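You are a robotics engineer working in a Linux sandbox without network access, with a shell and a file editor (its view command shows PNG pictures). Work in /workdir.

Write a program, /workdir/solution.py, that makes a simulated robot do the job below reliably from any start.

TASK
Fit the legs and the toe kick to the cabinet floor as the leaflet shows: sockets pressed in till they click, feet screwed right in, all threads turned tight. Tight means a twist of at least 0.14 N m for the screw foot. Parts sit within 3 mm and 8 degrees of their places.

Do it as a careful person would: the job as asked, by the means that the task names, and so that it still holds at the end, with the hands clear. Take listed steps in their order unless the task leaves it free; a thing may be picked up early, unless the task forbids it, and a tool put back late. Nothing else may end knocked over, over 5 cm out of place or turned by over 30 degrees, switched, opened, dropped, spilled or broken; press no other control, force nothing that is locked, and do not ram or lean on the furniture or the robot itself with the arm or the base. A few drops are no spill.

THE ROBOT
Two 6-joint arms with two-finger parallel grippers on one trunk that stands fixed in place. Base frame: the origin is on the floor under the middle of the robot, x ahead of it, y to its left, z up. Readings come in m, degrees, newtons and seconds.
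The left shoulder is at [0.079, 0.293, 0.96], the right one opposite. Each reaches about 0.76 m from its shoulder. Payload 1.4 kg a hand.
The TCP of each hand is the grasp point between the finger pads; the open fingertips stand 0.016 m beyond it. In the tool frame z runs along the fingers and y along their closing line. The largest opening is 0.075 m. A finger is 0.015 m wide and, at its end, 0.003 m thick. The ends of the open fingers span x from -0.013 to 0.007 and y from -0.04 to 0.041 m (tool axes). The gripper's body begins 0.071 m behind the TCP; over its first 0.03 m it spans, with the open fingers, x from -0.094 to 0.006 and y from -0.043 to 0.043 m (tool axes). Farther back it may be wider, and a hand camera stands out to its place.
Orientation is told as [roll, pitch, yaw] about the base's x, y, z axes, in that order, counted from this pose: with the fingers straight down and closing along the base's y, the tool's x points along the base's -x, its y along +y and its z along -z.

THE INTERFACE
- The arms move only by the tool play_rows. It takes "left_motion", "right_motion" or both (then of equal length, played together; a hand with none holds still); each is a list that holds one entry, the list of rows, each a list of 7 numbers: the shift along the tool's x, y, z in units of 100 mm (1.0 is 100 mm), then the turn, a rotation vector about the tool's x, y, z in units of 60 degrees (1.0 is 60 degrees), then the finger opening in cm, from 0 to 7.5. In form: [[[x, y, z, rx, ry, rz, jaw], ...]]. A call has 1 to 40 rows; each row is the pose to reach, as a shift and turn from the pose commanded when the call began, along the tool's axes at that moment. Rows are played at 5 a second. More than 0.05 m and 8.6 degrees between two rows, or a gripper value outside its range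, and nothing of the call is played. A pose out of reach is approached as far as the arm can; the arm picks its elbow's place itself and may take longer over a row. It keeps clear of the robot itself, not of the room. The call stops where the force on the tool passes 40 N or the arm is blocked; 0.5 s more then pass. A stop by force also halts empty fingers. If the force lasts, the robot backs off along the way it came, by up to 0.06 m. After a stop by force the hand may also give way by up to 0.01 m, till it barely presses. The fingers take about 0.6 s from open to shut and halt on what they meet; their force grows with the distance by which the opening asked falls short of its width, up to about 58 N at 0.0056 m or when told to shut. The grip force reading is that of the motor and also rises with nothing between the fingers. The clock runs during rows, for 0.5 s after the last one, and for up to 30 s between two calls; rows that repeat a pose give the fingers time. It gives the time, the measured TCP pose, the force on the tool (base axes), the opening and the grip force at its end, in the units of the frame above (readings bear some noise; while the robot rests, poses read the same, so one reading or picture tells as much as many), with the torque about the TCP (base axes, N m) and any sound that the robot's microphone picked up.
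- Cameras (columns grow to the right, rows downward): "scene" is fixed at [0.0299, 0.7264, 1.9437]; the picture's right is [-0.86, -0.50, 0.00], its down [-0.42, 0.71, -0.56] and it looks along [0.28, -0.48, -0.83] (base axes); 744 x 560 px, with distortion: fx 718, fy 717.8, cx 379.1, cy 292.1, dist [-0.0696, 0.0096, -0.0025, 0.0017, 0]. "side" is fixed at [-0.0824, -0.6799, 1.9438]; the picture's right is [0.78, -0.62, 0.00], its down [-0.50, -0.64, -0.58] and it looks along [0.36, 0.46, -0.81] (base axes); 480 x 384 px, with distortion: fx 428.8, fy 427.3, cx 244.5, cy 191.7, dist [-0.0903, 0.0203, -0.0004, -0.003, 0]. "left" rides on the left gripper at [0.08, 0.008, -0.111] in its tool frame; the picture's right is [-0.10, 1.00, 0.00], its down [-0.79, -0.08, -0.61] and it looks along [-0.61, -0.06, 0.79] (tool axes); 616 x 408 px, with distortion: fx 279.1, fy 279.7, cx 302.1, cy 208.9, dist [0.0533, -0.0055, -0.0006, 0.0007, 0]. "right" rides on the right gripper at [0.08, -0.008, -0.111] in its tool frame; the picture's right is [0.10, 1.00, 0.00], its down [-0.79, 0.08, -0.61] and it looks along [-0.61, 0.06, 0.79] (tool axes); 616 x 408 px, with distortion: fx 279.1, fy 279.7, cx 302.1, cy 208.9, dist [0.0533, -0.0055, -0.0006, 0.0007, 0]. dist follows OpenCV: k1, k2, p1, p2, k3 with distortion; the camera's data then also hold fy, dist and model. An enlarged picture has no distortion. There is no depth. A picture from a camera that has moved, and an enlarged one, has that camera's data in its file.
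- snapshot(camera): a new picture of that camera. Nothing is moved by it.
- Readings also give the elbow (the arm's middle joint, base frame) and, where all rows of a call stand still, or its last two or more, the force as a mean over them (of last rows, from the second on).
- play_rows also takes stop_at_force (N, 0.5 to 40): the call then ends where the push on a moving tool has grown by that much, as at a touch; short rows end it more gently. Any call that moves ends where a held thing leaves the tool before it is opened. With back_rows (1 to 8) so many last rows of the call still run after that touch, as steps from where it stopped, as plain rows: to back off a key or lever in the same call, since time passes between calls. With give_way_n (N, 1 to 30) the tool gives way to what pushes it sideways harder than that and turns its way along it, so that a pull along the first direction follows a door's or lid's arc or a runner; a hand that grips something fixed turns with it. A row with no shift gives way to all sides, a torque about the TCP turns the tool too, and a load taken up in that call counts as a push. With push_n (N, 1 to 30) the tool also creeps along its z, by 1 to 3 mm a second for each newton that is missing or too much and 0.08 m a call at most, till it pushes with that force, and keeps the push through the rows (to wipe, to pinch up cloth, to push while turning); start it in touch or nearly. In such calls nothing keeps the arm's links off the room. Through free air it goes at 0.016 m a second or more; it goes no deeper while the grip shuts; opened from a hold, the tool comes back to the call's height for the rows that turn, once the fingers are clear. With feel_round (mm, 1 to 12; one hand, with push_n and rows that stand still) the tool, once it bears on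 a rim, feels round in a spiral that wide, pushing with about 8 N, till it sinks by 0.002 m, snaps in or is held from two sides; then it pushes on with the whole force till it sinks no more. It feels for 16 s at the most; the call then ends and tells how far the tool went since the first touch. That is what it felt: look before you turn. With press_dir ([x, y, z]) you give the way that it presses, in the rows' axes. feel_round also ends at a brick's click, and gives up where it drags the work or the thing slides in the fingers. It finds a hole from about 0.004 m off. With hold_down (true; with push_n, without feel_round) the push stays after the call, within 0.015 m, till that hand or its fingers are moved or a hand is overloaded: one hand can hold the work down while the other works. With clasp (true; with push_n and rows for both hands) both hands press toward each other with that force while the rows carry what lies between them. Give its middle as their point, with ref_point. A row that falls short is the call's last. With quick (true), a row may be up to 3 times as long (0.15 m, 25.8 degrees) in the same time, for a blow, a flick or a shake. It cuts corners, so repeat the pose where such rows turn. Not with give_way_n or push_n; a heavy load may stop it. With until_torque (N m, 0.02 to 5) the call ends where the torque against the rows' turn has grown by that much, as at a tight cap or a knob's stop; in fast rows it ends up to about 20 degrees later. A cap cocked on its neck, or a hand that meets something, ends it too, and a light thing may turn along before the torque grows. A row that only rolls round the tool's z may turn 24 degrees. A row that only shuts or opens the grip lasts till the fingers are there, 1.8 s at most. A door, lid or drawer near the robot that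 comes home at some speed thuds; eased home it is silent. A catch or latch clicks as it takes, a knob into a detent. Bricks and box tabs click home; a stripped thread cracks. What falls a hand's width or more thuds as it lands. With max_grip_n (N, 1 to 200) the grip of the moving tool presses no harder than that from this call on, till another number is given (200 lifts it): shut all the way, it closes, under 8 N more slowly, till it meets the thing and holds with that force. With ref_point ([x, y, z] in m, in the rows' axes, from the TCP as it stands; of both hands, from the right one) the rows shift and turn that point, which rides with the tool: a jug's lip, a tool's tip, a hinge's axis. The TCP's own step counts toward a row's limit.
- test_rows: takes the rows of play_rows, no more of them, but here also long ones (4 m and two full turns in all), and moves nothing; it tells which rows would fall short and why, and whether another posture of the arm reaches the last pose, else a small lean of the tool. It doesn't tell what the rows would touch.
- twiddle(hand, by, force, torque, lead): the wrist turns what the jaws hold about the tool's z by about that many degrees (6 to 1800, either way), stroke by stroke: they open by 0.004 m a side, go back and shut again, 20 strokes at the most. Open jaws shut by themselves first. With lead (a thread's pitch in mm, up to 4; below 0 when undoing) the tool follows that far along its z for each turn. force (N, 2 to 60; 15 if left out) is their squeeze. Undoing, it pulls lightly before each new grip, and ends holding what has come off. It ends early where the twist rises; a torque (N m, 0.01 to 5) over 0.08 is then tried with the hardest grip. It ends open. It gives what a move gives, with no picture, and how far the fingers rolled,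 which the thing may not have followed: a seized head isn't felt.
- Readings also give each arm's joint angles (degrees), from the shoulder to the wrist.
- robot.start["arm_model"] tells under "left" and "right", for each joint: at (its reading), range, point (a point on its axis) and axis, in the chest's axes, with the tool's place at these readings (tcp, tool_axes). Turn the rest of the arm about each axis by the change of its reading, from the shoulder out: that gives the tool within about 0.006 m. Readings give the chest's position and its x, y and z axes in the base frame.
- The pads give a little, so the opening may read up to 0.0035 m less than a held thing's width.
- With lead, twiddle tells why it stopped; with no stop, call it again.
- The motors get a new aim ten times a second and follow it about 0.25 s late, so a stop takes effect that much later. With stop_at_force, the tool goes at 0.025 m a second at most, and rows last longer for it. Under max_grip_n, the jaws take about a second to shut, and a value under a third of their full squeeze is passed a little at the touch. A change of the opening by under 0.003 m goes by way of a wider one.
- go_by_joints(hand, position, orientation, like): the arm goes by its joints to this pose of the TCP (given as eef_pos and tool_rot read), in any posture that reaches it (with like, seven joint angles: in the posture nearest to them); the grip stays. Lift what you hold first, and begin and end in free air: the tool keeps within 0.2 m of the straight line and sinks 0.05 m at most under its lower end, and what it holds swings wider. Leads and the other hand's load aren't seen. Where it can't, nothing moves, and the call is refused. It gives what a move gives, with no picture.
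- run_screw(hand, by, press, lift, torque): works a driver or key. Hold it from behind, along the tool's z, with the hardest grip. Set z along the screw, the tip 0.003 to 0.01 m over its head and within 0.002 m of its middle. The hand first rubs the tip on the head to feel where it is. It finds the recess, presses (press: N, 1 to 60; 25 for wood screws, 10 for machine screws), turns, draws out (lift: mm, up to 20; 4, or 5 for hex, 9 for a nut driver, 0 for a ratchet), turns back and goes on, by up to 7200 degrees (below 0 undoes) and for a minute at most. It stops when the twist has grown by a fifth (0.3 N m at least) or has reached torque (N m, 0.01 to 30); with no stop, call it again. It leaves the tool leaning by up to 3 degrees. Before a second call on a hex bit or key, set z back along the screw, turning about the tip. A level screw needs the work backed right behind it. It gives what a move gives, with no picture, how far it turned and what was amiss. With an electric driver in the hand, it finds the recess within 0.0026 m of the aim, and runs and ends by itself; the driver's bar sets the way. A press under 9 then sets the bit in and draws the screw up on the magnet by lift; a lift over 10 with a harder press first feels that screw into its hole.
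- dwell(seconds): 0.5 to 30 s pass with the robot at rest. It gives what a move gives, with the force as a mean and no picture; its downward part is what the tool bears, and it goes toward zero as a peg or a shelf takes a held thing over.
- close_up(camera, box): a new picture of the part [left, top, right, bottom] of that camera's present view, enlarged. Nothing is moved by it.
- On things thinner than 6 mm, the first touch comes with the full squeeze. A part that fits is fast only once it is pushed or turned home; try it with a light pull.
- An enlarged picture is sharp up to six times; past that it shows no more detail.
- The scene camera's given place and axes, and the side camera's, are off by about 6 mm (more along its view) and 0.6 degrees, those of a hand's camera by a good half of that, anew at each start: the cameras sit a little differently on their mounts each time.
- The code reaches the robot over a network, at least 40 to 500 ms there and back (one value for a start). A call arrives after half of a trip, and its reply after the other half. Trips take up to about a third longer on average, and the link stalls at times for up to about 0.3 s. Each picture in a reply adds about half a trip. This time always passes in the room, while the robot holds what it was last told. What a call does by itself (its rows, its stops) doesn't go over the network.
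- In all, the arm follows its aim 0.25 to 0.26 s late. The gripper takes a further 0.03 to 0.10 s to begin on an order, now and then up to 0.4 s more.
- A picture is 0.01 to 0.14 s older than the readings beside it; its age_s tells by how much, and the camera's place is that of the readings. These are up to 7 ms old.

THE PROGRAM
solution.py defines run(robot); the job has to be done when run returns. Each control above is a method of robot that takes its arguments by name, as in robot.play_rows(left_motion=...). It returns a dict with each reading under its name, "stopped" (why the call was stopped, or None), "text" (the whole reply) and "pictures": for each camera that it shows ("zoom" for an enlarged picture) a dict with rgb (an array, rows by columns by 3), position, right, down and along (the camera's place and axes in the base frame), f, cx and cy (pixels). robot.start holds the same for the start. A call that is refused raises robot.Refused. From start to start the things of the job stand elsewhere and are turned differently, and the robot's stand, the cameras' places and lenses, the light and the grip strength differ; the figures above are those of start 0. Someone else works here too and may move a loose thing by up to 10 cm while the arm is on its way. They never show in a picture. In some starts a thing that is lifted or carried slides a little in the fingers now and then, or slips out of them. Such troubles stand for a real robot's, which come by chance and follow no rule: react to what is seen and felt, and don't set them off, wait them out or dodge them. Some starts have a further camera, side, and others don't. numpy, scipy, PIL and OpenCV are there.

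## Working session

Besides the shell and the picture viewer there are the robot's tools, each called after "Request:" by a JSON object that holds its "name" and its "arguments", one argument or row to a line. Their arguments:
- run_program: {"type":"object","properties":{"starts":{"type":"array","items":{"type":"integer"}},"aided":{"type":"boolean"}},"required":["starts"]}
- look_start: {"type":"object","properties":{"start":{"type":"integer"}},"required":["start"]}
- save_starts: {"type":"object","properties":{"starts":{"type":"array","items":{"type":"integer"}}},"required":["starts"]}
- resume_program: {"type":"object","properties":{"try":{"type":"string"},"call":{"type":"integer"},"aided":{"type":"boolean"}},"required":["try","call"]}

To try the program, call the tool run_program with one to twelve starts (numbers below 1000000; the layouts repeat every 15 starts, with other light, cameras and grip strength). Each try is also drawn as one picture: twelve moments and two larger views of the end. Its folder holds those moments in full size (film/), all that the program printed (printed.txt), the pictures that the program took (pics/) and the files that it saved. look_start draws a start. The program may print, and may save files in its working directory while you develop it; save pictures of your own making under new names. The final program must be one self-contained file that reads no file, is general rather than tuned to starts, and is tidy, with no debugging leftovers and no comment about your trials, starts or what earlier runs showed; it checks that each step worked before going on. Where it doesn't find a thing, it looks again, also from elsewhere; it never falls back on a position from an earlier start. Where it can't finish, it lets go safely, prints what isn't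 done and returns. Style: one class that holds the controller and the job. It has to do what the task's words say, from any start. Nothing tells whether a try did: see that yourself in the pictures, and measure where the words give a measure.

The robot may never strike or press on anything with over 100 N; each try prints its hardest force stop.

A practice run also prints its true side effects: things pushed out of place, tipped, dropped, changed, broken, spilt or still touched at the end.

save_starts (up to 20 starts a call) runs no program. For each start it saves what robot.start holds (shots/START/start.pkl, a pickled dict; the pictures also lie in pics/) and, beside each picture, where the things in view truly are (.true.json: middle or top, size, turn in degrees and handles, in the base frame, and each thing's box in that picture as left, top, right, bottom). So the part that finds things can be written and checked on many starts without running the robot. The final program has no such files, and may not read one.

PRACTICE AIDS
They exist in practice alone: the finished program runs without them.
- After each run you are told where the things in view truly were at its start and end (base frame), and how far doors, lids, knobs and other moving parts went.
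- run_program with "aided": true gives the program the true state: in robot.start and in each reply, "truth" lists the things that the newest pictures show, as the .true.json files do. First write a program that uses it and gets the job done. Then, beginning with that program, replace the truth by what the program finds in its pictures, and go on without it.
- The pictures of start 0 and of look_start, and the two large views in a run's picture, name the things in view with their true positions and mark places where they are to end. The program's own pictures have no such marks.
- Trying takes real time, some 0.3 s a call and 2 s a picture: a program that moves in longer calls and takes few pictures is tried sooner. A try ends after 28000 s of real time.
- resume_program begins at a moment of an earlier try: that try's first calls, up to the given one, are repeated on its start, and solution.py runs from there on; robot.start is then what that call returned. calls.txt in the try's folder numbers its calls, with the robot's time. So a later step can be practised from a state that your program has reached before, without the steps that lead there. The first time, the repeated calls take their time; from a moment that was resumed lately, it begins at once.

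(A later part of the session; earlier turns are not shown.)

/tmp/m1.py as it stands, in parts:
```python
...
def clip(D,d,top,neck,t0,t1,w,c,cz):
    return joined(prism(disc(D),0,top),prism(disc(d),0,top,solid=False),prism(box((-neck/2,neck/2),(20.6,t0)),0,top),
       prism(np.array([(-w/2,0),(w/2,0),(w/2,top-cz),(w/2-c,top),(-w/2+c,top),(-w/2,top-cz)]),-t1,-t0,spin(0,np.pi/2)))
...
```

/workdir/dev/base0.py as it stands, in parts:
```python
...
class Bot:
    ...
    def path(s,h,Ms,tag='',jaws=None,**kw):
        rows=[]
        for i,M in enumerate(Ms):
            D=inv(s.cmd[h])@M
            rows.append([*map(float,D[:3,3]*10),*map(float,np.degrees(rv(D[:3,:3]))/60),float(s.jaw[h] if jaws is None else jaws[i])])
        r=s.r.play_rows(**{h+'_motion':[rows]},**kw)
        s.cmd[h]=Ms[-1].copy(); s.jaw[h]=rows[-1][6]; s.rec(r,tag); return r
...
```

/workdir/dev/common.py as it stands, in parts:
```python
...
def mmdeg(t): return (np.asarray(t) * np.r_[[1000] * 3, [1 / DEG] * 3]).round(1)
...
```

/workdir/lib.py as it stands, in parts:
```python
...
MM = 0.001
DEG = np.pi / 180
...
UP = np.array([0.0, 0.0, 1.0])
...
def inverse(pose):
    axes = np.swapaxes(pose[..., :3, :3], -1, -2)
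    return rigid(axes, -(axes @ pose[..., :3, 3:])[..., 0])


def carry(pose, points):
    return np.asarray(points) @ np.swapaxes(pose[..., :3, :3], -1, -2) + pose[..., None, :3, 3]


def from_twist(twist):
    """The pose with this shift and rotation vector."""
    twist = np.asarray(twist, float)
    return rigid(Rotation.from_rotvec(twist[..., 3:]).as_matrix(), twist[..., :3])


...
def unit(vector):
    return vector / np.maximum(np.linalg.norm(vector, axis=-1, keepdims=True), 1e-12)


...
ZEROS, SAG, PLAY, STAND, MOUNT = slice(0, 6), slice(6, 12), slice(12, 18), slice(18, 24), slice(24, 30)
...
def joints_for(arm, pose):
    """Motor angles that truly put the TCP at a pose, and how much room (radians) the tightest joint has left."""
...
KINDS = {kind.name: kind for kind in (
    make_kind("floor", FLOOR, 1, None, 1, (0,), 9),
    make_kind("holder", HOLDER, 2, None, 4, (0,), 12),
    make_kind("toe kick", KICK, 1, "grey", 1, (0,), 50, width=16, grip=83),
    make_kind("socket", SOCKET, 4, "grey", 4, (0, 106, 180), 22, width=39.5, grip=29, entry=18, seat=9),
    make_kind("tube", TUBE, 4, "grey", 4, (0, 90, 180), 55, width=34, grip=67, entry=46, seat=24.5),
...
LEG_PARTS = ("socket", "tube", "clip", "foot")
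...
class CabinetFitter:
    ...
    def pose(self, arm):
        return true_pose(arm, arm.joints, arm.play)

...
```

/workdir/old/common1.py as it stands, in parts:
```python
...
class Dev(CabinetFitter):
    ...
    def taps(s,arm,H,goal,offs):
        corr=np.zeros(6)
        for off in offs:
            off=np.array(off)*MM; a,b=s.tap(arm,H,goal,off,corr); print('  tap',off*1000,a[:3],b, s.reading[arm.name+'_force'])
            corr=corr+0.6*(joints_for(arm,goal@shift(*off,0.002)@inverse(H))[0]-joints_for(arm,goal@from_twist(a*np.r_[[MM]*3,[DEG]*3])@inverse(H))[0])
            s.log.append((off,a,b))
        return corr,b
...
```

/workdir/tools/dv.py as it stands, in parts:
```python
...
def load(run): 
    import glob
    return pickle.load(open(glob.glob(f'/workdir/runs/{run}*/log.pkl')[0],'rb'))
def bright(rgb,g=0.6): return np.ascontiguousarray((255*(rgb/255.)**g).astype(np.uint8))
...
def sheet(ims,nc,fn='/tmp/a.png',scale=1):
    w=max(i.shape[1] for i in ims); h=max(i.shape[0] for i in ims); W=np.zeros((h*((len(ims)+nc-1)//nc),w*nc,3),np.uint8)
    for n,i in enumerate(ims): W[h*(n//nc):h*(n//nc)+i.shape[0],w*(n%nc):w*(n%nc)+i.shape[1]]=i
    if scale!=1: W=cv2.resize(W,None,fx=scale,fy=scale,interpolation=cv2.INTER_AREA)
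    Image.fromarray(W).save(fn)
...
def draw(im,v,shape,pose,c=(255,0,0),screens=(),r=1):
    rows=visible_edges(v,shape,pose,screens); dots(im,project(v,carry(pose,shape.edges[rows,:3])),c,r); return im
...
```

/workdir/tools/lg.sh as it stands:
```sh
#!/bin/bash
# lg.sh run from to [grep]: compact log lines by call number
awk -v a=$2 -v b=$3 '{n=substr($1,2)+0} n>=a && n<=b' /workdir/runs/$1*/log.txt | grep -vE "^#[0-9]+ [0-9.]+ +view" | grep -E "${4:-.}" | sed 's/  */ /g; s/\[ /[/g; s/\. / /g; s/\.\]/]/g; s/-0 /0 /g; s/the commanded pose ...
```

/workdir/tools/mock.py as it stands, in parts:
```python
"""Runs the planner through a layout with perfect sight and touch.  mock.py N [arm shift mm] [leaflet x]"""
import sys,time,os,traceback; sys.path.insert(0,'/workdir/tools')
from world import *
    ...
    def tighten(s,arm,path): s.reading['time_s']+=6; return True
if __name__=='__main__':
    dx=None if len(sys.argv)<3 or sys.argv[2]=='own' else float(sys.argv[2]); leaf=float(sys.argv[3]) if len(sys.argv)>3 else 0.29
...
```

```bash
cd /workdir && W=170 tools/lg.sh 015_start4 420 445 "r screw 1[0-9]|tighten|TROUBLE|set_gap<grip" | head -14;  W=170 tools/lg.sh 015_start4 390 420 "r screw [0-9][0-9]? " | head -24; sed -n 25,33p runs/015_start2/calls.txt; cat > tools/state.py <<'E'
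import sys; sys.path.insert(0,'/workdir/tools')
from dv import *
import lib, glob
SHARED = {**{n: v for n, v in vars(lib).items() if isinstance(v, SimpleNamespace)}, **{'kind ' + n: k for n, k in KINDS.items()}}
class Loader(pickle.Unpickler):
    def persistent_load(s, n): return SHARED[n]
def unpickled(run,what):
    f = open(f'/workdir/runs/{run}/{what}.pkl', 'rb')
    while True:
        try: yield Loader(f).load()
        except EOFError: return
def views(run,numbers=None):
    out={}
    for d in unpickled(run,'views'):
        if numbers is None or d['number'] in numbers:
            d['rgb']=cv2.imdecode(d.pop('jpg'),1); d['blurs']={}; out[d['number']]=SimpleNamespace(**d)
    return out
def fits(run): return {f['n']:SimpleNamespace(**f) for f in unpickled(run,'fits')}
def states(run): return list(unpickled(run,'states'))
def show(run,ns,which=0):
    F=fits(run); V=views(run,{n for k in ns for n in F[k].views}); ims=[]
    for k in ns:
        f=F[k]
        for n in f.views if which is None else f.views[which:which+1]:
            v=V[n]; im=bright(v.rgb); draw(im,v,f.shape,f.guess,(0,120,255),f.screens,0.7)
            if f.fit: draw(im,v,f.shape,f.fit.pose,(255,0,0),f.screens,0.9)
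            cv2.putText(im,f'{run[4:]} fit{k} {f.who[0]} {f.fit.score if f.fit else 0:.2f}',(5,18),0,0.55,(0,255,0),2); ims.append(im)
    return ims
if __name__=='__main__':
    ims=[]
    for a in sys.argv[1:]:
        run,ns=a.split(':'); ims+=show(run,[int(n) for n in ns.split(',')],None)
    sheet(ims,min(len(ims),2 if len(ims)<=4 else 3),scale=1 if len(ims)<=4 else 0.8)
E
grep -B3 -h "TROUBLE" runs/015_start13/log.txt | grep -E "fit|TROUBLE" | cut -c1-220; grep -B3 -h "isn't where" runs/015_start{2,10}/log.txt | grep -E "fit|TROUBLE" | cut -c1-220
```

```text
#423 620.9 r set_gap<grip_foot 1 tcp [78.4 -119.4 138.7] off [-1.3 2.2 0.6 0.1 -0.1 0.3] F [-2.6 0 0.8] T [0.04 -0.03 0.03] gap 53.0 11.2
#428 631.1 r set_gap<grip_foot 1 tcp [77.2 -118.9 133.2] off [-2.5 2.7 -2.9 -0.2 0.5 0.5] F [-2.7 -0.4 0.1] T [0.01 -0.06 -0.02] gap 53.0 11.4
#433 642.7 r set_gap<grip_foot 1 tcp [76.7 -115.2 133.2] off [-3 6.4 -1.9 0.6 0.5 0.4] F [3.1 -0.1 1.7] T [-0.02 0.05 -0.02] gap 52.6 9.0
#434 645.5 TROUBLE in next_step RuntimeError('the right arm was stopped: stopped in row 12 (right hand): the held thing left the tool; ') ['next_step:2035', 'next_step:19
25 34.2 s play_rows
26 37.6 s play_rows
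27 37.7 s snapshot
28 40.9 s play_rows
29 40.9 s snapshot
30 43.4 s play_rows
31 43.5 s snapshot
32 45.6 s play_rows
33 46.4 s go_by_joints
#276 466.8   fit46 refit<look_closely CLIP v[65]
#276 466.8 TROUBLE in next_step RuntimeError("the clip isn't where it was seen") ['next_step:2035', 'next_step:1942', 'advance:1574', 'fetch:1466', 'look_closely:1453']
#292 496.8   fit47 refit<look_closely CLIP v[74]
#292 496.8 TROUBLE in next_step RuntimeError("the clip isn't where it was seen") ['next_step:2035', 'next_step:1942', 'advance:1574', 'fetch:1466', 'look_closely:1453']
#323 556.2   fit48 refit<look_closely CLIP v[90]
#323 556.2 TROUBLE in next_step RuntimeError("the clip isn't where it was seen") ['next_step:2035', 'next_step:1942', 'advance:1574', 'fetch:1466', 'look_closely:1453']
#354 614.9   fit49 refit<look_closely CLIP v[106]
#354 614.9 TROUBLE in next_step RuntimeError("the clip isn't where it was seen") ['next_step:2035', 'next_step:1942', 'advance:1574', 'fetch:1466', 'look_closely:1453']
#383 668.5 SURVEY [('holder', 27, -310, 12, 0), ('holder', -6, 317, 11, 0), ('toe kick', 188, -10, 50, 0), ('foot', 256, 49, 30, 0), ('foot', -88, -452, 29, 0), ('foot', 255, -323, 30, 0), ('foot', -11, -454, 29, 0)] fit
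#383 668.5 TROUBLE in next_step RuntimeError('no clip is to be seen') ['next_step:2035', 'next_step:1942', 'advance:1563']
#396 688.6   fit50 refit<look_closely CLIP v[130]
#396 688.6 TROUBLE in next_step RuntimeError("the clip isn't where it was seen") ['next_step:2035', 'next_step:1942', 'advance:1574', 'fetch:1466', 'look_closely:1453']
#352 482.5   fit57 refit<look_closely CLIP v[68] moved [8.5 6.6 0.3 0.1 0.1 1.2] at [ 220.  -277.2   -0.2    0.     0.   -44.7] score 0.22 n 166
#352 482.5 TROUBLE in next_step RuntimeError("the clip isn't where it was seen") ['next_step:2035', 'next_step:1942', 'advance:1574', 'fetch:1466', 'look_closely:1453']
#52 101.2   fit1 refit<look_closely SOCKET v[29] moved [ 0.1  4.2 -1.1  0.   0.   5.2] at [-115.2  260.    -1.     0.1   -0.    63.5] score 0.24 n 219
#52 101.2 TROUBLE in next_step RuntimeError("the socket isn't where it was seen") ['next_step:2035', 'next_step:1942', 'advance:1574', 'fetch:1466', 'look_closely:1453']
```

```bash
cd /workdir && python3 tools/state.py 015_start13:46 015_start2:57 015_start10:1 015_start4:69; grep -E "^#(39[0-9]|4[0-3][0-9]) " runs/015_start4/log.txt | grep -E "screw<next" | sed 's/  */ /g; s/\[ /[/g' | cut -c1-170 | awk '$5>5' ; grep SURVEY runs/015_start10/log.txt | head -2 | cut -c1-700
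```

```text
#392 555.9 r screw<next_step 8 tcp [77.5 -120.1 147.1] off [-2.2 1.6 -3.6 -0.4 0. 0.4] F [-8. 0.2 -2.2] T [-0.01 -0.07 0. ] gap 74.9 0.1
#394 561.4 r screw<next_step 13 tcp [75.7 -121.5 148.5] off [-2.9 -5.2 0.9 -1. 0.6 0.3] F [-9.2 -4.8 -0.9] T [-0.07 -0.08 0.04] gap 52.5 9.1
#397 566.4 r screw<next_step 13 tcp [77.8 -118.2 145.8] off [-1.9 3.5 -2.8 -0.2 0.2 0.4] F [-11.5 -1.7 -1.5] T [0.01 -0.11 0.02] gap 75.0 0.0
#399 571.9 r screw<next_step 13 tcp [77. -118.9 142.1] off [-1.6 -2.6 -3.4 -0.1 0.3 0. ] F [3.6 1.8 -1.3] T [-0.08 0.03 0.04] gap 52.6 13.6
#402 576.9 r screw<next_step 13 tcp [76.5 -118.8 142.5] off [-3.2 2.8 -4. -0.4 0.7 0.3] F [-5.9 0.8 -2.3] T [-0.03 -0.06 -0.01] gap 74.7 0.1
#404 582.2 r screw<next_step 13 tcp [77.4 -118.6 140. ] off [-1.2 -2.4 -3.4 -0.3 0.4 -0.1] F [-7.1 -4.8 0.1] T [0.02 -0.1 0.07] gap 53.0 11.7
#407 587.0 r screw<next_step 13 tcp [78.5 -118.5 142.5] off [-1.2 3.1 -1.9 -0.4 0.1 0.3] F [-8.8 0.6 -1.6] T [-0.01 -0.07 0.02] gap 74.9 0.0
#409 592.4 r screw<next_step 13 tcp [77.4 -119.9 139.9] off [-1.1 -3.6 -1.5 -0.4 0.6 0.3] F [-8.7 -3.1 -0.5] T [0.01 -0.05 0. ] gap 52.8 9.3
#412 597.2 r screw<next_step 13 tcp [78.2 -119.1 140.7] off [-1.5 2.5 -1.6 -0.4 -0. 0.4] F [-1.6 0.4 -0.5] T [-0.04 -0.01 0. ] gap 74.9 0.0
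#414 602.9 r screw<next_step 13 tcp [77.3 -120. 138.9] off [-1.2 -3.8 -0.4 -0.5 0.4 0.1] F [-11.4 -6.4 -0.3] T [0.03 -0.05 0.04] gap 52.6 7.4
#417 607.8 r screw<next_step 13 tcp [79.1 -118.6 141.7] off [-0.6 3. 1.5 -0.1 -0.6 0.4] F [-3.5 0.2 0.3] T [-0.01 -0.03 -0.04] gap 74.6 0.1
#419 613.3 r screw<next_step 13 tcp [77.2 -120.6 136.6] off [-1.4 -4.4 -0.6 -0.5 0.1 0.1] F [-7.7 -3. -0.1] T [0. -0.08 0.04] gap 52.5 10.8
#422 618.8 r screw<next_step 13 tcp [78.7 -119.3 137.4] off [-1. 2.4 -0.7 -0.3 -0.5 0.3] F [-4.9 0. -2.1] T [-0.03 -0.06 -0.02] gap 74.6 0.1
#424 624.1 r screw<next_step 13 tcp [76.8 -121.6 136. ] off [-1.7 -5.4 0.9 -0.8 0.4 0.2] F [-11. -5.1 -0.1] T [-0.07 -0.05 0.03] gap 52.8 10.9
#427 628.9 r screw<next_step 13 tcp [78.8 -119.3 135.4] off [-0.9 2.3 -0.6 -0.2 -0.3 0.4] F [-4.2 0.6 0. ] T [0. -0.05 -0.01] gap 74.9 0.0
#429 634.2 r screw<next_step 13 tcp [82.7 -128.7 139.7] off [4.1 -12.5 5.6 -1.7 -1.1 -0.7] F [7.4 1. 2.6] T [0.05 0.06 0.09] gap 40.8 8.3
#432 640.5 r screw<next_step 13 tcp [78.5 -115.3 134.3] off [-1.3 6.3 -0.8 0.5 0.1 0.5] F [-5.4 -0.5 -1.1] T [-0.04 -0.07 -0.02] gap 75.0 0.0
#434 645.5 r screw<next_step 13 tcp [90.2 -125.9 142.5] off [-0.3 0.8 -0.4 -0. 0. 0.1] F [9.7 1.9 1.8] T [0.01 0.15 -0.01] gap 33.0 0.1 !! stopped in row 12 (right hand):
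#50 64.7 SURVEY [('holder', 27, -310, 12, 0), ('holder', 26, 311, 12, 0), ('toe kick', 188, -10, 51, 0), ('tube', 119, 438, 55, 0), ('tube', 203, 224, 54, 0), ('tube', 143, 217, 55, 0), ('clip', 269, -176, 9, 0), ('clip', 172, -274, 9, 0), ('foot', 318, -297, 29, 0), ('tube', 3, 442, 55, 0), ('foot', 193, -421, 30, 0), ('foot', -153, -445, 29, 0), ('socket', -112, -233, 22, 0), ('foot', 35, -441, 29, 0), ('socket', -119, -362, 22, 0), ('socket', -115, 256, 22, 0), ('socket', -122, 410, 21, 0)] fitted [] leaflet [312.5  -0.6   2.2   0.    0.6   0. ]
#66 111.4 SURVEY [('holder', 27, -310, 12, 0), ('holder', 26, 311, 12, 0), ('toe kick', 188, -10, 51, 0), ('tube', 119, 438, 55, 0), ('tube', 203, 224, 54, 0), ('tube', 143, 217, 55, 0), ('clip', 269, -176, 9, 0), ('clip', 172, -274, 9, 0), ('foot', 318, -297, 29, 0), ('tube', 3, 442, 55, 0), ('foot', 193, -421, 30, 0), ('foot', -153, -445, 29, 0), ('socket', -112, -233, 22, 0), ('foot', 35, -441, 29, 0), ('socket', -119, -362, 22, 0), ('socket', -122, 410, 21, 0), ('socket', -116, 306, 24, 0)] fitted [] leaflet [312.5  -0.6   2.2   0.    0.6   0. ]
```

View /tmp/a.png

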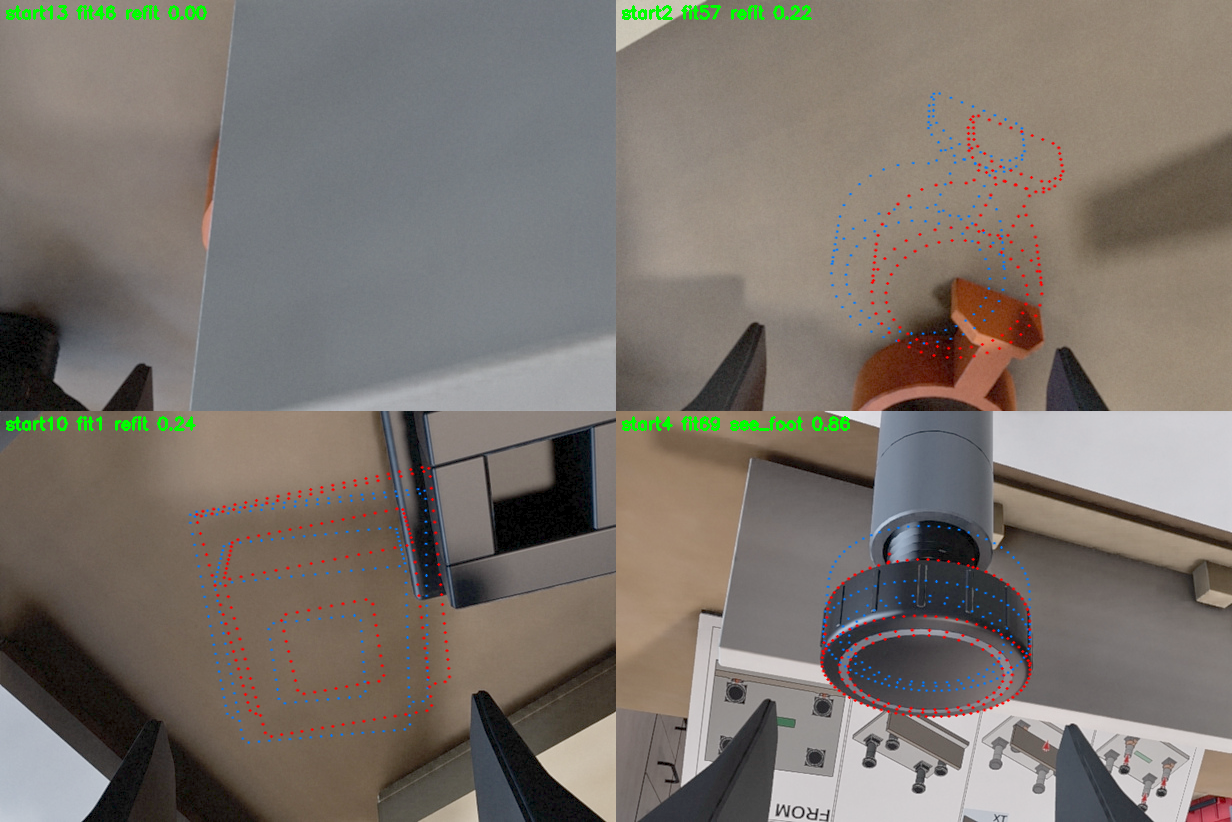

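```bash
cd /workdir && W=260 tools/lg.sh 015_start2 349 360; W=200 tools/lg.sh 015_start2 0 352 "look_closely|!!" | grep -v snap | cut -c1-150 | head -30; cat > /tmp/t4.py <<'E'
import sys; sys.path.insert(0,'/workdir/tools')
from state import *
S=states('015_start2'); print([k for k,_ in S])
for k,st in (S[0],S[-3],S[-1]):
    arm=st['arms'][1]; print(k,len(arm.sightings),(arm.errors[ZEROS]/DEG).round(1),mmdeg(arm.errors[STAND]),(arm.joints/DEG).round(),(arm.sent/DEG).round(),(arm.trail/DEG).round(1))
print([(s[0]/DEG).round().tolist() for s in arm.sightings])
E
python3 /tmp/t4.py
```

```text
#349 477.1 r move<release 7 tcp [-75.6 123.3 164.8] off [0.7 1.1 -5.2 -0.2 0.2 0.4] F [-0.3 -1.1 -0.1] T [0.04 0.01 0 ] gap 60.5 0.2
#350 477.1 fit56 leave_on_leg<deliver CLIP v[67] moved [-2.6 0.5 1.8 -0.4 -0.1 0.8] at [-77.8 121.5 47.8 -0.4 -0.1 1 ] score 0.83 n 128
#350 477.1 STEP 1 x clip real 913 cpu 39
#351 482.5 r travel<go_over 19 tcp [204.8 -280 65.4] off [-3.9 2.3 -4.1 0.4 1.2 0.4] F [10.8 -2 0.3] T [0.02 0.1 0.03] gap 60.5 0.1
#352 482.5 fit57 refit<look_closely CLIP v[68] moved [8.5 6.6 0.3 0.1 0.1 1.2] at [220 -277.2 -0.2 0 0 -44.7] score 0.22 n 166
#352 482.5 TROUBLE in next_step RuntimeError("the clip isn't where it was seen") ['next_step:2035', 'next_step:1942', 'advance:1574', 'fetch:1466', 'look_closely:1453']
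#353 483.6 r let_go<work 1 tcp [202.4 -280.7 58.3] off [-1.1 0.7 -3.3 0 0.3 0.2] F [14 -2.1 -1.2] T [0.02 0.09 0.01] gap 60.5 0.1
#354 484.6 r set_gap<let_go 1 tcp [202.9 -280.6 59.2] off [-0.6 0.8 -2.4 0 0.1 0.2] F [-1.6 -0.5 -0.9] T [-0.02 0 0.01] gap 74.6 0.0
#355 486.9 r move<let_go 9 tcp [203.3 -280.4 106.3] off [-0.2 -0.3 -0.4 0 0.1 0 ] F [1.4 0 0.4] T [0.03 -0.08 0.02] gap 74.6 0.0 !! stopped in row 9 (right hand): the force on the tool passed its limit at 40 N (the readings are from after the stop);  {}
#355 486.9 TROUBLE in let_go RuntimeError('the right arm was stopped: stopped in row 9 (right hand): the force on the tool passed its limit at 40 N (the readings are from after the stop); ') ['let_go:1928', 'move:1089', 'follow:1074']
#356 487.7 r let_go<work 1 tcp [190.4 -277.8 98.8] off [-13.1 2.3 -7.9 0.8 3.6 0 ] F [8.8 -2.4 -0.6] T [0.04 0.1 0.01] gap 74.6 0.1
#357 488.5 r set_gap<let_go 1 tcp [191.6 -278.1 100.6] off [-12 2 -6.1 0.7 3.3 0 ] F [9.5 -2.5 0.6] T [0.02 0.1 0 ] gap 74.6 0.0
#358 489.7 r move<let_go 8 tcp [180.6 -276.3 100.6] off [0 1.2 -0.4 0 0.1 0.1] F [10.7 -2.2 -0.3] T [0 0.12 -0.03] gap 74.6 0.0 !! stopped in row 4 (right hand): the force on the tool passed its limit at 40 N (the readings are from after the stop);  {}
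#358 489.7 TROUBLE in let_go RuntimeError('the right arm was stopped: stopped in row 4 (right hand): the force on the tool passed its limit at 40 N (the readings are from after the stop); ') ['let_go:1928', 'move:1089', 'follow:1074']
#359 490.6 r let_go<work 1 tcp [177.7 -275.8 98.1] off [-2.9 1.7 -2.9 0.1 0.8 0.1] F [-4.3 0.8 -0.8] T [0.01 -0.04 0.01] gap 74.6 0.0
#360 491.4 r set_gap<let_go 1 tcp [177.8 -275.6 98.3] off [-2.8 1.8 -2.7 0.2 0.8 0.2] F [3 -0.9 -0.4] T [-0.01 0.08 -0.01] gap 74.6 0.0
#32 45.6 r travel<calibrate 7 tcp [-139.9 -72.1 174.2] off [0.1 0.1 0.2 0 0 0.1] F [1.3 1.6 1.6] T [-0.02 0.02 -0.01] gap 75.0 0.0 !! right hand out o
#42 61.7 r travel<calibrate 7 tcp [-140.7 -73.4 172.5] off [0.3 -0.4 -0.1 0.1 -0.1 -0.1] F [0 0.6 0.8] T [-0.05 0.05 0.01] gap 75.0 0.2 !! right hand 
#57 92.8 fit1 refit<look_closely SOCKET v[28] moved [5.5 -8 2.4 -0.3 -0.3 0.9] at [-112.7 -362.3 3 -0.4 -0.3 0.4] score 0.82 n 224
#129 183.1 fit10 refit<look_closely SOCKET v[34] moved [-3.3 2.5 1.3 0.5 0.1 -0.7] at [-114.6 256.4 1 0.5 -0.2 68.4] score 0.80 n 219
#156 216.7 fit15 refit<look_closely SOCKET v[38] moved [4 -5.4 0.6 -0.2 -0.4 0.5] at [-155.3 -277.1 1.3 -0.2 -0.4 19.9] score 0.87 n 220
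#180 246.2 fit20 refit<look_closely SOCKET v[42] moved [2.7 4 2.9 0.3 0 -0.6] at [15.4 479.4 2.9 0.4 -0.2 66.5] score 0.90 n 219
#205 279.9 fit25 refit<look_closely TUBE v[46] moved [3 1.9 -1.3 0.5 -0.2 -2.7] at [-142.4 327.3 -1.2 0.3 -0.4 63.2] score 0.82 n 168
#229 310.1 fit31 refit<look_closely TUBE v[50] moved [0.8 2.9 0.9 0.5 0 5.4] at [285.4 286.7 0.6 0.4 -0.4 67.4] score 0.94 n 122
#249 339.8 fit36 refit<look_closely TUBE v[54] moved [2.6 2.3 2.2 0.7 -0.3 1 ] at [133.7 471.1 2.4 0.5 -0.6 46 ] score 0.83 n 170
#271 367.3 fit41 refit<look_closely TUBE v[58] moved [0.3 0.6 1.2 0.3 0 -4.2] at [254.7 206.7 0.3 0.1 -0.1 44.3] score 0.91 n 127
#328 445.6 fit50 refit<look_closely CLIP v[63] moved [2.7 -8.3 6.8 -0.2 0.1 0 ] at [-93 -447.1 7.1 -0.1 -0.4 -178.1] score 0.83 n 158
#352 482.5 fit57 refit<look_closely CLIP v[68] moved [8.5 6.6 0.3 0.1 0.1 1.2] at [220 -277.2 -0.2 0 0 -44.7] score 0.22 n 166
#352 482.5 TROUBLE in next_step RuntimeError("the clip isn't where it was seen") ['next_step:2035', 'next_step:1942', 'advance:1574', 'fetch:1466', 'l
[45, 55, 127, 154, 177, 203, 227, 247, 269, 325, 350, 368]
45 6 [ 0.1  0.3  0.1  5.3 -0.5 -3. ] [29.02 10.91 -6.75 -0.93 -0.75  0.36] [-62. -12. 112.  70.  -0.  -0.] [-62. -12. 112.  70.   0.   0.] [0. 0. 0. 0. 0. 0.]
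325 6 [ 0.1  0.3  0.1  5.3 -0.5 -3. ] [29.02 10.91 -6.75 -0.93 -0.75  0.36] [-62. -12. 112.  70.   0.   0.] [-62. -12. 112.  70.   0.   0.] [0. 0. 0. 0. 0. 0.]
368 6 [ 0.1  0.3  0.1  5.3 -0.5 -3. ] [29.02 10.91 -6.75 -0.93 -0.75  0.36] [-62. -12. 109.  73.  -0.  -1.] [-62. -12. 112.  70.   0.   0.] [0. 0. 0. 0. 0. 0.]
[[29.0, 23.0, 86.0, 70.0, -0.0, 0.0], [29.0, 22.0, 94.0, 59.0, 0.0, 69.0], [47.0, -10.0, 123.0, 46.0, 15.0, 49.0], [29.0, 16.0, 93.0, 65.0, -1.0, 3.0], [30.0, 21.0, 95.0, 59.0, -1.0, 69.0], [47.0, -9.0, 122.0, 47.0, 16.0, 50.0]]
```

```bash
cd /workdir && for n in 4 10 13; do tools/lg.sh 015_start$n 0 999 "look_closely.*moved" | awk '{printf "%s %s %s %s @%s %s s%s | ", substr($5,1,2),$8,$9,$10,$15,$16,$(NF-2)} END {print "\n"}'; done; cat > /tmp/t4.py <<'E'
import sys; sys.path.insert(0,'/workdir/tools')
from state import *
S=states('015_start2'); arm=S[-2][1]['arms'][1]; print(arm.links)
V=views('015_start2',{68}); P=V[68].pose@inverse(arm.mount@from_twist(arm.errors[MOUNT]))
for p in ((204.8,-280,65.4),(203.3,-280.4,106.3),(203,-280,115),(190.4,-277.8,98.8),(180.6,-276.3,100.6)):
    Q=P.copy(); Q[:3,3]=np.array(p)*MM; q,r=joints_for(arm,Q); print((q/DEG).round(),(q[2]+arm.links.crank)/DEG)
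E
python3 /tmp/t4.py; for n in 2 4 10 13; do tools/lg.sh 015_start$n 0 999 "tap tap|RESULT feel|STEP" | awk '$3=="STEP"{printf "\n%s: ",$6} $3=="tap"{printf "%s %s %s ", $5,$6,$7} $3=="RESULT"{printf "%s ",$5}' | awk 'NF>13'; done
```

```text
SO [1.7 -3.7 3.1 @[-92.1 -446.7 s0.81 | SO [1.3 0.2 0.3 @[-139.7 238.2 s0.76 | SO [2.2 2 -0.6 @[-140 339.8 s0.85 | SO [0.2 -0.9 0.2 @[-135.5 -249 s0.88 | TU [1.5 0.4 2.4 @[32 214.1 s0.88 | TU [0.4 -0.4 1.8 @[219 233.3 s0.87 | TU [1 2.1 3.1 @at [-56.3 s0.88 | TU [1 5.1 2.9 @[-49.3 493.4 s0.84 | CL [0 -3.6 5.1 @at [22.8 s0.89 | CL [-0.2 -2.2 2.6 @[257.1 -223.8 s0.82 | CL [-0.7 0.1 2.1 @[30 286.6 s0.81 | CL [0.6 2.5 0.1 @[30.6 289.1 s0.83 | FO [2.8 -3.3 1.8 @[-143.3 -332.8 s0.86 | 

SO [0.1 4.2 -1.1 @[-115.2 260 s0.24 | SO [-1.9 6.4 -2.3 @[-117.5 312.8 s0.82 | SO [0.1 -1.4 0.1 @[-111.9 -234.4 s0.86 | SO [-1 -2.1 1.9 @[-120.3 -364.1 s0.86 | SO [1.6 1.4 1.9 @[-120.8 411.5 s0.69 | TU [1.9 -0.3 -0.2 @[145.3 217 s0.81 | TU [2.5 -2.4 1.4 @[205.7 221.5 s0.85 | TU [1.5 3.4 1.7 @[4.1 445.3 s0.87 | TU [2.7 1.4 2.3 @[121.3 439 s0.86 | CL [1 -1.1 3.5 @at [173.4 s0.86 | CL [1.1 -0.4 3.2 @[270.1 -176.6 s0.85 | FO [5.7 -2.3 3.4 @[41.3 -443.5 s0.90 | 

TU [-0.1 2.8 -1.9 @[24.4 217.7 s0.76 | TU [-0.3 0.7 -1.7 @[-47.1 342.6 s0.81 | SO [-1.7 3.8 1.6 @[-31.8 465.1 s0.88 | SO [0.2 -1.2 0.1 @[-109.1 -258.3 s0.88 | SO [-0.6 -1.2 1.2 @[-111.2 -363.7 s0.91 | SO [-2 0.1 -0.2 @[-152.2 254.6 s0.87 | TU [0.3 1.7 0.8 @[116.3 410.1 s0.81 | TU [3.1 -0.3 0.9 @[265.9 319.8 s0.84 | TU [1 1.1 -0.5 @[156.5 242.4 s0.84 | TU [-0.9 0.1 0.6 @[-48 342.7 s0.82 | 

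namespace(base=array([ 0.06  , -0.3   ,  0.9598]), shoulder=np.float64(0.01994767000000003), upper=np.float64(0.2639655091105655), fore=np.float64(0.25223635741106), wrist=np.float64(0.07397083816385193), crank=np.float64(-0.24039707409133082), tcp=array([0.0439, 0.    , 0.1664]), limits=array([[-2.5831,  2.5831],
       [-1.5359,  2.0595],
       [ 0.0349,  3.0543],
       [-1.5359,  1.5359],
       [-1.5359,  1.5359],
       [-2.0595,  2.0595]]))
[-11.  69.  35.  58.   5.  22.] 21.62888857854413
[-11.  71.  22.  70.   5.  22.] 8.035214141038013
[-11.  74.  14.  75.   5.  22.] -0.14648565410588107
[-11.  62.  42.  59.   5.  22.] 28.449466699501354
[-11.  58.  49.  56.   5.  22.] 35.72380364148858
socket: [-1.5 -2.2 -2.3] [-3.4 2.2 -0.7] [-1.8 1.5 -0.1] [-0.1 1.4 -0.4] [0.1 0.4 -0.2] [-2.1 0.4 -1.2] [-1.7 0.4 -1.5] [-2.1 -0.1 -1.2] [1.1 0.3 0.9] [0.6 0 0.4] [0.8 -0.1 0.3] False [-1.1 -0.9 -0.4] [-1.8 1 -0.8] [0.1 -0.3 -1.5] [-1.1 -0.6 -1.7] [-0.5 -0.6 -1.8] [-1.2 -0.8 -1.2] [-0.3 -1.2 -1.2] [-0.5 -1 -1.4] [-0.6 -0.6 -1 [-1.6 -0.9 -1.5] [-0.1 -0.9 -1.5] False [-2.5 -1.8 -0.8] [-0.2 0.9 -2 True 
socket: [-0.4 -2.6 -2.2] [-2.8 1.9 0.7] [-0.6 1.8 1.1] [-3.8 -0.5 -2.6] True 
tube: [-4.9 7 -7.5] [-1.4 14.7 -5.8] [2.5 -10.2 10.2] [2.1 -10.3 10.1] [0.7 -7.8 9.9] [1.5 -7.6 9.3] [1.6 -8.8 8.9] [1.9 -6.6 8.9] [2 -6.3 9.1] [1.9 -5.7 8.4] [1 -6.2 8.2] False [-1.7 2 0.8] [2.4 2.9 -0.6] [-1.2 4.2 -0.7] [-1.6 1.3 -2.9] True 
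socket: [-1.1 -0.2 -0.8] [-0.9 2.7 0 [-1 1 -0] [-2 0.3 -2.2] True 
socket: [-1.7 -0.7 -1.2] [1.7 1.4 0.3] [0.1 1.9 0 [0.3 0.4 -0.1] [-1.3 0.1 -1.7] True 
socket: [-0.9 -1.4 -1.4] [-1.7 2.6 0 [-1.5 0.9 -0.1] [-2.7 0 0.1] [-0.6 -0.4 -2.1] True 
tube: [-5.8 -0.9 -3.9] [3.6 -1.6 3.2] [3.2 -2.4 2.8] [3.2 -1.8 2.6] [2.7 -0.8 2.5] [2.6 -1.6 2.8] [1.3 -0.4 2.1] [0.7 -0.4 1.5] [0.5 0.7 2.1] [0.5 0.8 2.1] [0.2 0.1 2.4] False [1 1.7 -0.7] [3.1 0.5 0.2] [-1.2 2.6 -5.7] True 
tube: [-1.1 -1.4 -2.5] [4.2 0.2 1.5] [2.9 0.5 0.1] [1.9 0.7 0 [2.8 -2.1 1 [1.5 -1.9 1.3] [0.6 -1 -1 [-0.8 4.4 -0.3] [-0.6 1.9 -0.7] [1.5 0.4 0.7] [-2.8 1.7 -4.1] True 
socket: [-1.3 -2.3 0.2] [1.8 0.6 0.9] [-0.1 -0.2 -0.1] [-0.9 0.6 -2.7] True 
tube: [-1.1 1.8 -1 [1.8 0.8 0.6] [0.9 0.4 0.5] [-1.3 2.1 -9.1] True 
socket: [-0.5 1 -0.1] [1.2 1.3 0.2] [-0.8 1.4 0.2] [-0.4 0.4 -1.7] True 
socket: [-1.4 1.1 -0.7] [1.6 3 0.3] [1.3 1.8 0.1] [0.6 -0.5 0.5] [-0.3 0.8 -1.7] True 
tube: [-3 0.1 -2.5] [-1 0.8 0.4] [-0.9 1.5 0 [0 0.7 0.4] [-0.8 1.4 0.2] [0 0.8 0.1] [-0.8 1.6 0.8] [0.3 0.4 0.7] [-2.7 -0.8 -11.9] True 
tube: [-2 1.5 -1 [0.8 1.6 0.9] [0.9 2.9 -0.4] [-1.9 1.3 -11 True 
```

```bash
cd /workdir && grep -n "STEP 3 x tube" runs/015_start4/log.txt; tools/lg.sh 015_start4 176 200 | head -36
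```

```text
248:#178 245.5 STEP 3 x tube real 481 cpu 63
#176 243.9 r set_gap<release 1 tcp [75.7 119.8 93.8] off [1.3 1.5 0.3 0.4 -0.3 0 ] F [1.3 0.6 0.3] T [0 0.05 0.01] gap 53.0 0.0
#177 245.5 r move<release 5 tcp [74.3 119 135.6] off [0 0.8 -4.4 0.3 -0.3 0 ] F [-1.4 -0.6 -0.1] T [0 -0.05 -0.04] gap 53.0 0.1
#178 245.5 fit27 leave_on_leg<deliver TUBE v[48] moved [1.1 2.1 1.6 0.2 -0.1 -0.3] at [77 122.1 26.1 0.2 -0.1 -0.2] score 0.92 n 144
#178 245.5 STEP 3 x tube real 481 cpu 63
#179 251.4 r travel<park 23 tcp [-336.5 -412.2 251.1] off [0.7 0 0 0.5 0 0.4] F [1 -0.7 1 ] T [0.04 0.03 0.03] gap 53.0 0.1
#180 256.1 l travel<go_over 20 tcp [216.7 240.4 118.1] off [1.3 4.1 4.7 -0.1 0.2 0.5] F [-5.1 0.1 0.6] T [0.01 -0.02 0.03] gap 51.8 0.0
#181 256.1 fit28 refit<look_closely TUBE v[49] moved [0.4 -0.4 1.8 0.4 -0.1 -3.1] at [219 233.3 0.7 0.5 -0.1 2.6] score 0.87 n 115
#182 257.2 l travel<go_over 2 tcp [215.8 234.8 118.8] off [0.1 -0.7 3.6 -0.1 -0.1 0.2] F [-6.6 0.3 -1.1] T [0.01 -0.1 0 ] gap 51.8 0.0
#182 257.2 GRASP left tube [219 233 56] pitch 60 joints [-5 70 51 5 32 22]
#183 258.4 l move<close_on 2 tcp [216.8 234.9 104.2] off [1.1 -0.6 2.5 0 -0.1 -0.1] F [-12.4 1.2 1.7] T [0.02 -0.08 0.1 ] gap 51.8 0.1
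#184 259.9 l move<close_on 5 tcp [214.2 235.9 70.8] off [-1.6 0.3 0.6 0 0 0 ] F [-9.9 1 2.4] T [-0.02 -0.09 0.03] gap 51.8 0.1
#185 260.7 l settle<close_on 1 tcp [215 235.6 68.2] off [-0.7 0 -2 0 0.1 -0.1] F [3.3 0.7 -0.6] T [0.02 0.05 0 ] gap 51.8 0.1
#186 261.4 l settle<close_on 1 tcp [216.9 235.4 70.2] off [1.1 -0.2 -0.1 -0.1 -0.2 -0.1] F [-3.6 0 0.5] T [0.01 -0.03 -0.03] gap 51.8 0.2
#187 262.9 l set_gap<close_on 1 tcp [216.7 235.5 70.1] off [0.9 -0.1 -0.2 -0.1 0 -0.1] F [-3.2 0.5 -0.2] T [-0.01 -0.04 0.02] gap 32.6 55.2
#188 264.4 l move<fetch 5 load [214.5 233.8 30.9] off [-2 0.1 -14.9 0.2 1.3 0 ] F [0.2 0.2 0 ] T [-0.04 0.03 0 ] gap 32.6 55.8
#189 264.4 fit29 regard_load<fetch TUBE v[50] moved [0.7 0.3 0.7 1.1 0 18.1] at [215.5 234.2 32 1.7 1.3 20.9] score 0.86 n 121
#190 269.7 l travel<take_aim 22 load [-75.1 -118.1 71.7] off [0.3 1.6 0.7 0.3 0.3 0.1] F [0.8 -1.5 1 ] T [0.03 0.02 -0.01] gap 32.6 56.0
#191 269.7 fit30 regard_load<take_aim TUBE v[51] moved [0 0.1 0 0.2 -0.4 0.9] at [-75 -118.1 72.5 0.5 -0.1 1 ] score 0.84 n 121
#191 269.7 fit31 take_aim<deliver SOCKET v[51] moved [0.8 -3.1 0.1 0 0 -0.2] at [-74.2 -123.1 9.1 0 0 0 ] score 0.81 n 37
#192 271.2 l tap<feel_in 4 load [-72.5 -119.6 47.5] off [-3.5 0.2 -3.5 0.5 0.2 0 ] F [-1.5 0.9 1.5] T [0.04 -0.02 0.02] gap 32.6 56.6
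#193 272.4 l tap<feel_in 3 load [-74.6 -121.3 42.1] off [5 -14.2 30.9 -4.2 -2.6 -0.5] F [-0.2 0.8 5.7] T [0.21 0.17 0.08] gap 32.6 55.8
#193 272.4 tap tap [-5.8 -0.9 -3.9]
#194 273.7 l tap<feel_in 4 load [-72.3 -121.4 50.5] off [1.8 2.2 2.5 -0.3 -0.1 0.1] F [-0.6 0.3 1 ] T [0 0.01 -0.06] gap 32.6 55.8
#195 275.0 l tap<feel_in 3 load [-70.6 -124.8 49.2] off [12.3 -14.3 35.8 -4.7 -3.7 -0.3] F [2.2 -1.3 3.7] T [0.19 0.11 0 ] gap 32.6 56.5
#195 275.0 tap tap [3.6 -1.6 3.2]
#196 276.3 l tap<feel_in 4 load [-70.5 -124.9 50.3] off [3.3 -1.2 2.3 -0.5 -0.4 0.1] F [-0.4 0.1 1.7] T [0.04 0.03 -0.01] gap 32.6 55.8
#197 277.5 l tap<feel_in 3 load [-71 -125.6 48.8] off [11.8 -14.8 35.3 -4.8 -3.7 -0.3] F [1.2 -0.6 6.1] T [0.24 0.1 -0.01] gap 32.6 55.6
#197 277.5 tap tap [3.2 -2.4 2.8]
#198 278.9 l tap<feel_in 4 load [-70.1 -126 50.7] off [3.2 -1.8 2.7 -0.9 -0.8 0.1] F [0.8 -1.2 0.4] T [0.03 -0.02 0.03] gap 32.6 55.9
#199 280.0 l tap<feel_in 3 load [-71 -124.9 48.6] off [11.9 -14.3 35.1 -4.7 -3.8 -0.2] F [-3.8 5.2 5.9] T [0 -0.11 0.05] gap 32.6 56.3
#199 280.0 tap tap [3.2 -1.8 2.6]
#200 281.4 l tap<feel_in 4 load [-71 -124.8 50.2] off [2.5 -1 2.2 -0.5 -0.6 0 ] F [0.7 0.6 0.1] T [0.04 0 -0.01] gap 32.6 56.0
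```

```bash
cd /workdir && cat > tools/taps.py <<'E'
import sys,re; sys.path.insert(0,'/workdir/tools')
from state import *
def nums(s): return np.array([float(x) for x in re.findall(r'-?\d+\.?\d*',s)])
rows=[]
for run in sys.argv[1:]:
    F=fits(run); L=open(f'/workdir/runs/{run}/log.txt').read().split('\n'); Vm={d['number']:d['pose'] for d in unpickled(run,'views')}
    for i,l in enumerate(L):
        m=re.search(r'fit(\d+) take_aim',l)
        if not m: continue
        f=F[int(m.group(1))]; g=F[int(m.group(1))-1]; kind=[k for k in KINDS.values() if k.shape is g.shape][0]
        if not f.fit: continue
        entry=carry(f.fit.pose,[(0,0,kind.entry-f.guess[2,3])])[0]; cam=Vm[f.views[0]][:3,3]; taps=[]; seat=None
        for l2 in L[i+1:]:
            if 'tap tap' in l2: taps.append(nums(l2.split('tap tap')[1]))
            if 'feel_in False' in l2 or 'STEP' in l2: break
            if 'release<leave' in l2 or 'leave_on_leg<deliver 1' in l2: seat=nums(l2.split('load')[1])[:3]; break
        if seat is None: continue
        ray=entry+UP*0.025-cam; d=np.clip(taps[0][2],-6,6); corr=(-d*ray/min(ray[2],-0.6*np.linalg.norm(ray)))[:2]
        u=unit(ray[:2]); R=np.array([u,[-u[1],u[0]]]); e=seat[:2]-entry[:2]*1000
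        print(run[4:],kind.name,'angle %.0f'%(np.arctan2(np.hypot(*ray[:2]),-ray[2])/DEG),'d',d,'orig',(R@(e-corr)).round(1),'corr',(R@e).round(1),'last tap',(R@taps[-1][:2]).round(1),'taps',len(taps)-1,'seat z %.1f'%(seat[2]-kind.seat*1000)); rows.append((kind.name,R@(e-corr),R@e))
for k in LEG_PARTS:
    a=np.array([r[1:] for r in rows if r[0]==k]); print(k,'mean',a.mean(0).round(1).tolist(),'sd',a.std(0).round(1).tolist())
E
python3 tools/taps.py 015_start{2,4,10,13}
```

```text
start2 socket angle 40 d -0.8 orig [-1.   0.3] corr [-1.7  0.3] last tap [-0.1  0.9] taps 1 seat z -0.8
start2 socket angle 39 d -2.2 orig [-2.1 -1.2] corr [-3.9 -1.2] last tap [-3.8 -0.2] taps 3 seat z 1.3
start2 socket angle 29 d -1.6 orig [-0.6 -0.2] corr [-1.4 -0.2] last tap [-0.2  0.1] taps 1 seat z -0.6
start2 socket angle 29 d -1.0 orig [-0.2  0.1] corr [-0.7  0.1] last tap [1.  0.2] taps 2 seat z 0.8
start2 tube angle 35 d -0.3 orig [ 0.4 -1.3] corr [ 0.1 -1.3] last tap [-0.4 -0.7] taps 2 seat z 1.1
start2 tube angle 63 d -1.2 orig [2.6 0.3] corr [0.8 0.3] last tap [-0.8 -0.2] taps 1 seat z 2.9
start2 tube angle 37 d -1.6 orig [0.5 1. ] corr [-0.7  1. ] last tap [-1.   1.2] taps 1 seat z 2.0
start2 tube angle 59 d 0.8 orig [0.8 0.4] corr [1.9 0.4] last tap [-1.4 -1.5] taps 3 seat z 1.3
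start2 clip angle 30 d 0.1 orig [-1.9 -0.3] corr [-1.8 -0.3] last tap [-2.3  1.3] taps 2 seat z 2.7
start4 socket angle 42 d -0.8 orig [0.3 0.4] corr [-0.4  0.4] last tap [-2.   0.5] taps 3 seat z 2.2
start4 socket angle 51 d -1.2 orig [-0.4 -0.1] corr [-1.9 -0.1] last tap [-1.3  0. ] taps 4 seat z 0.3
start4 socket angle 29 d -1.5 orig [0.1 0.2] corr [-0.7  0.2] last tap [-0.4  0.6] taps 1 seat z 0.6
start4 socket angle 31 d -1.4 orig [ 0.6 -0.4] corr [-0.2 -0.4] last tap [-0.6 -0.3] taps 4 seat z 1.5
start4 tube angle 55 d -0.8 orig [-0.8  0.7] corr [-1.9  0.7] last tap [-3.4 -0.3] taps 2 seat z 1.9
start4 tube angle 74 d -0.7 orig [-0.9 -0.1] corr [-2.  -0.1] last tap [-2.9 -0. ] taps 2 seat z 2.9
start4 tube angle 68 d -2.5 orig [ 1.9 -1.9] corr [-1.9 -1.9] last tap [-3.2 -0.7] taps 10 seat z 2.3
start4 tube angle 38 d -1.9 orig [0.5 0.1] corr [-1.1  0.1] last tap [-1.6  2. ] taps 1 seat z 2.1
start4 clip angle 30 d 1.0 orig [-1.4  1.1] corr [-0.8  1.1] last tap [-0.6  2.6] taps 2 seat z 0.2
start4 clip angle 34 d -0.0 orig [-1.5 -0.1] corr [-1.5 -0.1] last tap [-1.7  1.1] taps 2 seat z 0.9
start4 foot angle 47 d -1.1 orig [ 0.4 -0.5] corr [-0.8 -0.5] last tap [-1.2 -0.6] taps 2 seat z 0.6
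start10 socket angle 34 d -0.5 orig [-1.  -0.3] corr [-1.4 -0.3] last tap [-0.9 -1.1] taps 1 seat z 1.3
start10 socket angle 29 d -0.1 orig [-0.1  1.2] corr [-0.2  1.2] last tap [0.4 1. ] taps 1 seat z 0.5
start10 socket angle 29 d -0.5 orig [0.7 0.8] corr [0.5 0.8] last tap [-0.1  1.2] taps 1 seat z 1.6
start10 socket angle 34 d 0.2 orig [-1.2 -2. ] corr [-1.1 -2. ] last tap [-0.5 -0.9] taps 3 seat z 0.1
start10 tube angle 38 d -0.7 orig [ 0.2 -0.1] corr [-0.3 -0.1] last tap [-1.3 -0.7] taps 1 seat z 1.9
start10 tube angle 47 d 0.4 orig [-1.3 -0.4] corr [-0.9 -0.4] last tap [-2.4 -0.1] taps 1 seat z 1.6
start10 tube angle 37 d -1.3 orig [-0.2  0.4] corr [-1.2  0.4] last tap [-2.1  1.4] taps 1 seat z 1.1
start10 tube angle 39 d -1.0 orig [-0.3 -2.2] corr [-1.1 -2.2] last tap [-2.1 -1.3] taps 3 seat z 2.0
start10 clip angle 31 d 0.4 orig [-1.  -0.1] corr [-0.8 -0.1] last tap [0.6 0.4] taps 2 seat z 1.0
start10 clip angle 54 d -0.0 orig [-0.5 -1.7] corr [-0.5 -1.7] last tap [-2.3 -2.3] taps 1 seat z 0.8
start10 foot angle 34 d -1.4 orig [ 0.2 -0.4] corr [-0.8 -0.4] last tap [-0.7 -0.3] taps 1 seat z 0.2
start13 socket angle 37 d -0.1 orig [-0.3  0.2] corr [-0.4  0.2] last tap [-0.4  0.4] taps 3 seat z 0.7
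start13 socket angle 36 d -2.7 orig [ 1.1 -1.1] corr [-0.9 -1.1] last tap [-1.1 -0.4] taps 2 seat z 1.2
start13 socket angle 29 d -0.9 orig [-0.2 -0.9] corr [-0.7 -0.9] last tap [-0.8 -0.1] taps 2 seat z 0.5
start13 socket angle 37 d -0.7 orig [-0.3 -0.6] corr [-0.9 -0.6] last tap [-0.8 -0.4] taps 4 seat z 1.5
start13 tube angle 37 d -2.5 orig [-0.7 -2.1] corr [-2.6 -2.1] last tap [-2.8 -0.1] taps 8 seat z 1.9
start13 tube angle 49 d -1.0 orig [-0.7 -1.1] corr [-1.9 -1.1] last tap [-2.3  0.1] taps 3 seat z 1.9
start13 tube angle 37 d -1.3 orig [-0.8 -1.1] corr [-1.8 -1.1] last tap [-2.5 -1.1] taps 2 seat z 1.7
socket mean [[-0.3, -0.2], [-1.0, -0.2]] sd [[0.8, 0.8], [1.0, 0.8]]
tube mean [[0.1, -0.5], [-1.0, -0.5]] sd [[1.1, 1.0], [1.2, 1.0]]
clip mean [[-1.3, -0.2], [-1.1, -0.2]] sd [[0.5, 0.9], [0.5, 0.9]]
foot mean [[0.3, -0.5], [-0.8, -0.5]] sd [[0.1, 0.1], [0.0, 0.1]]
```

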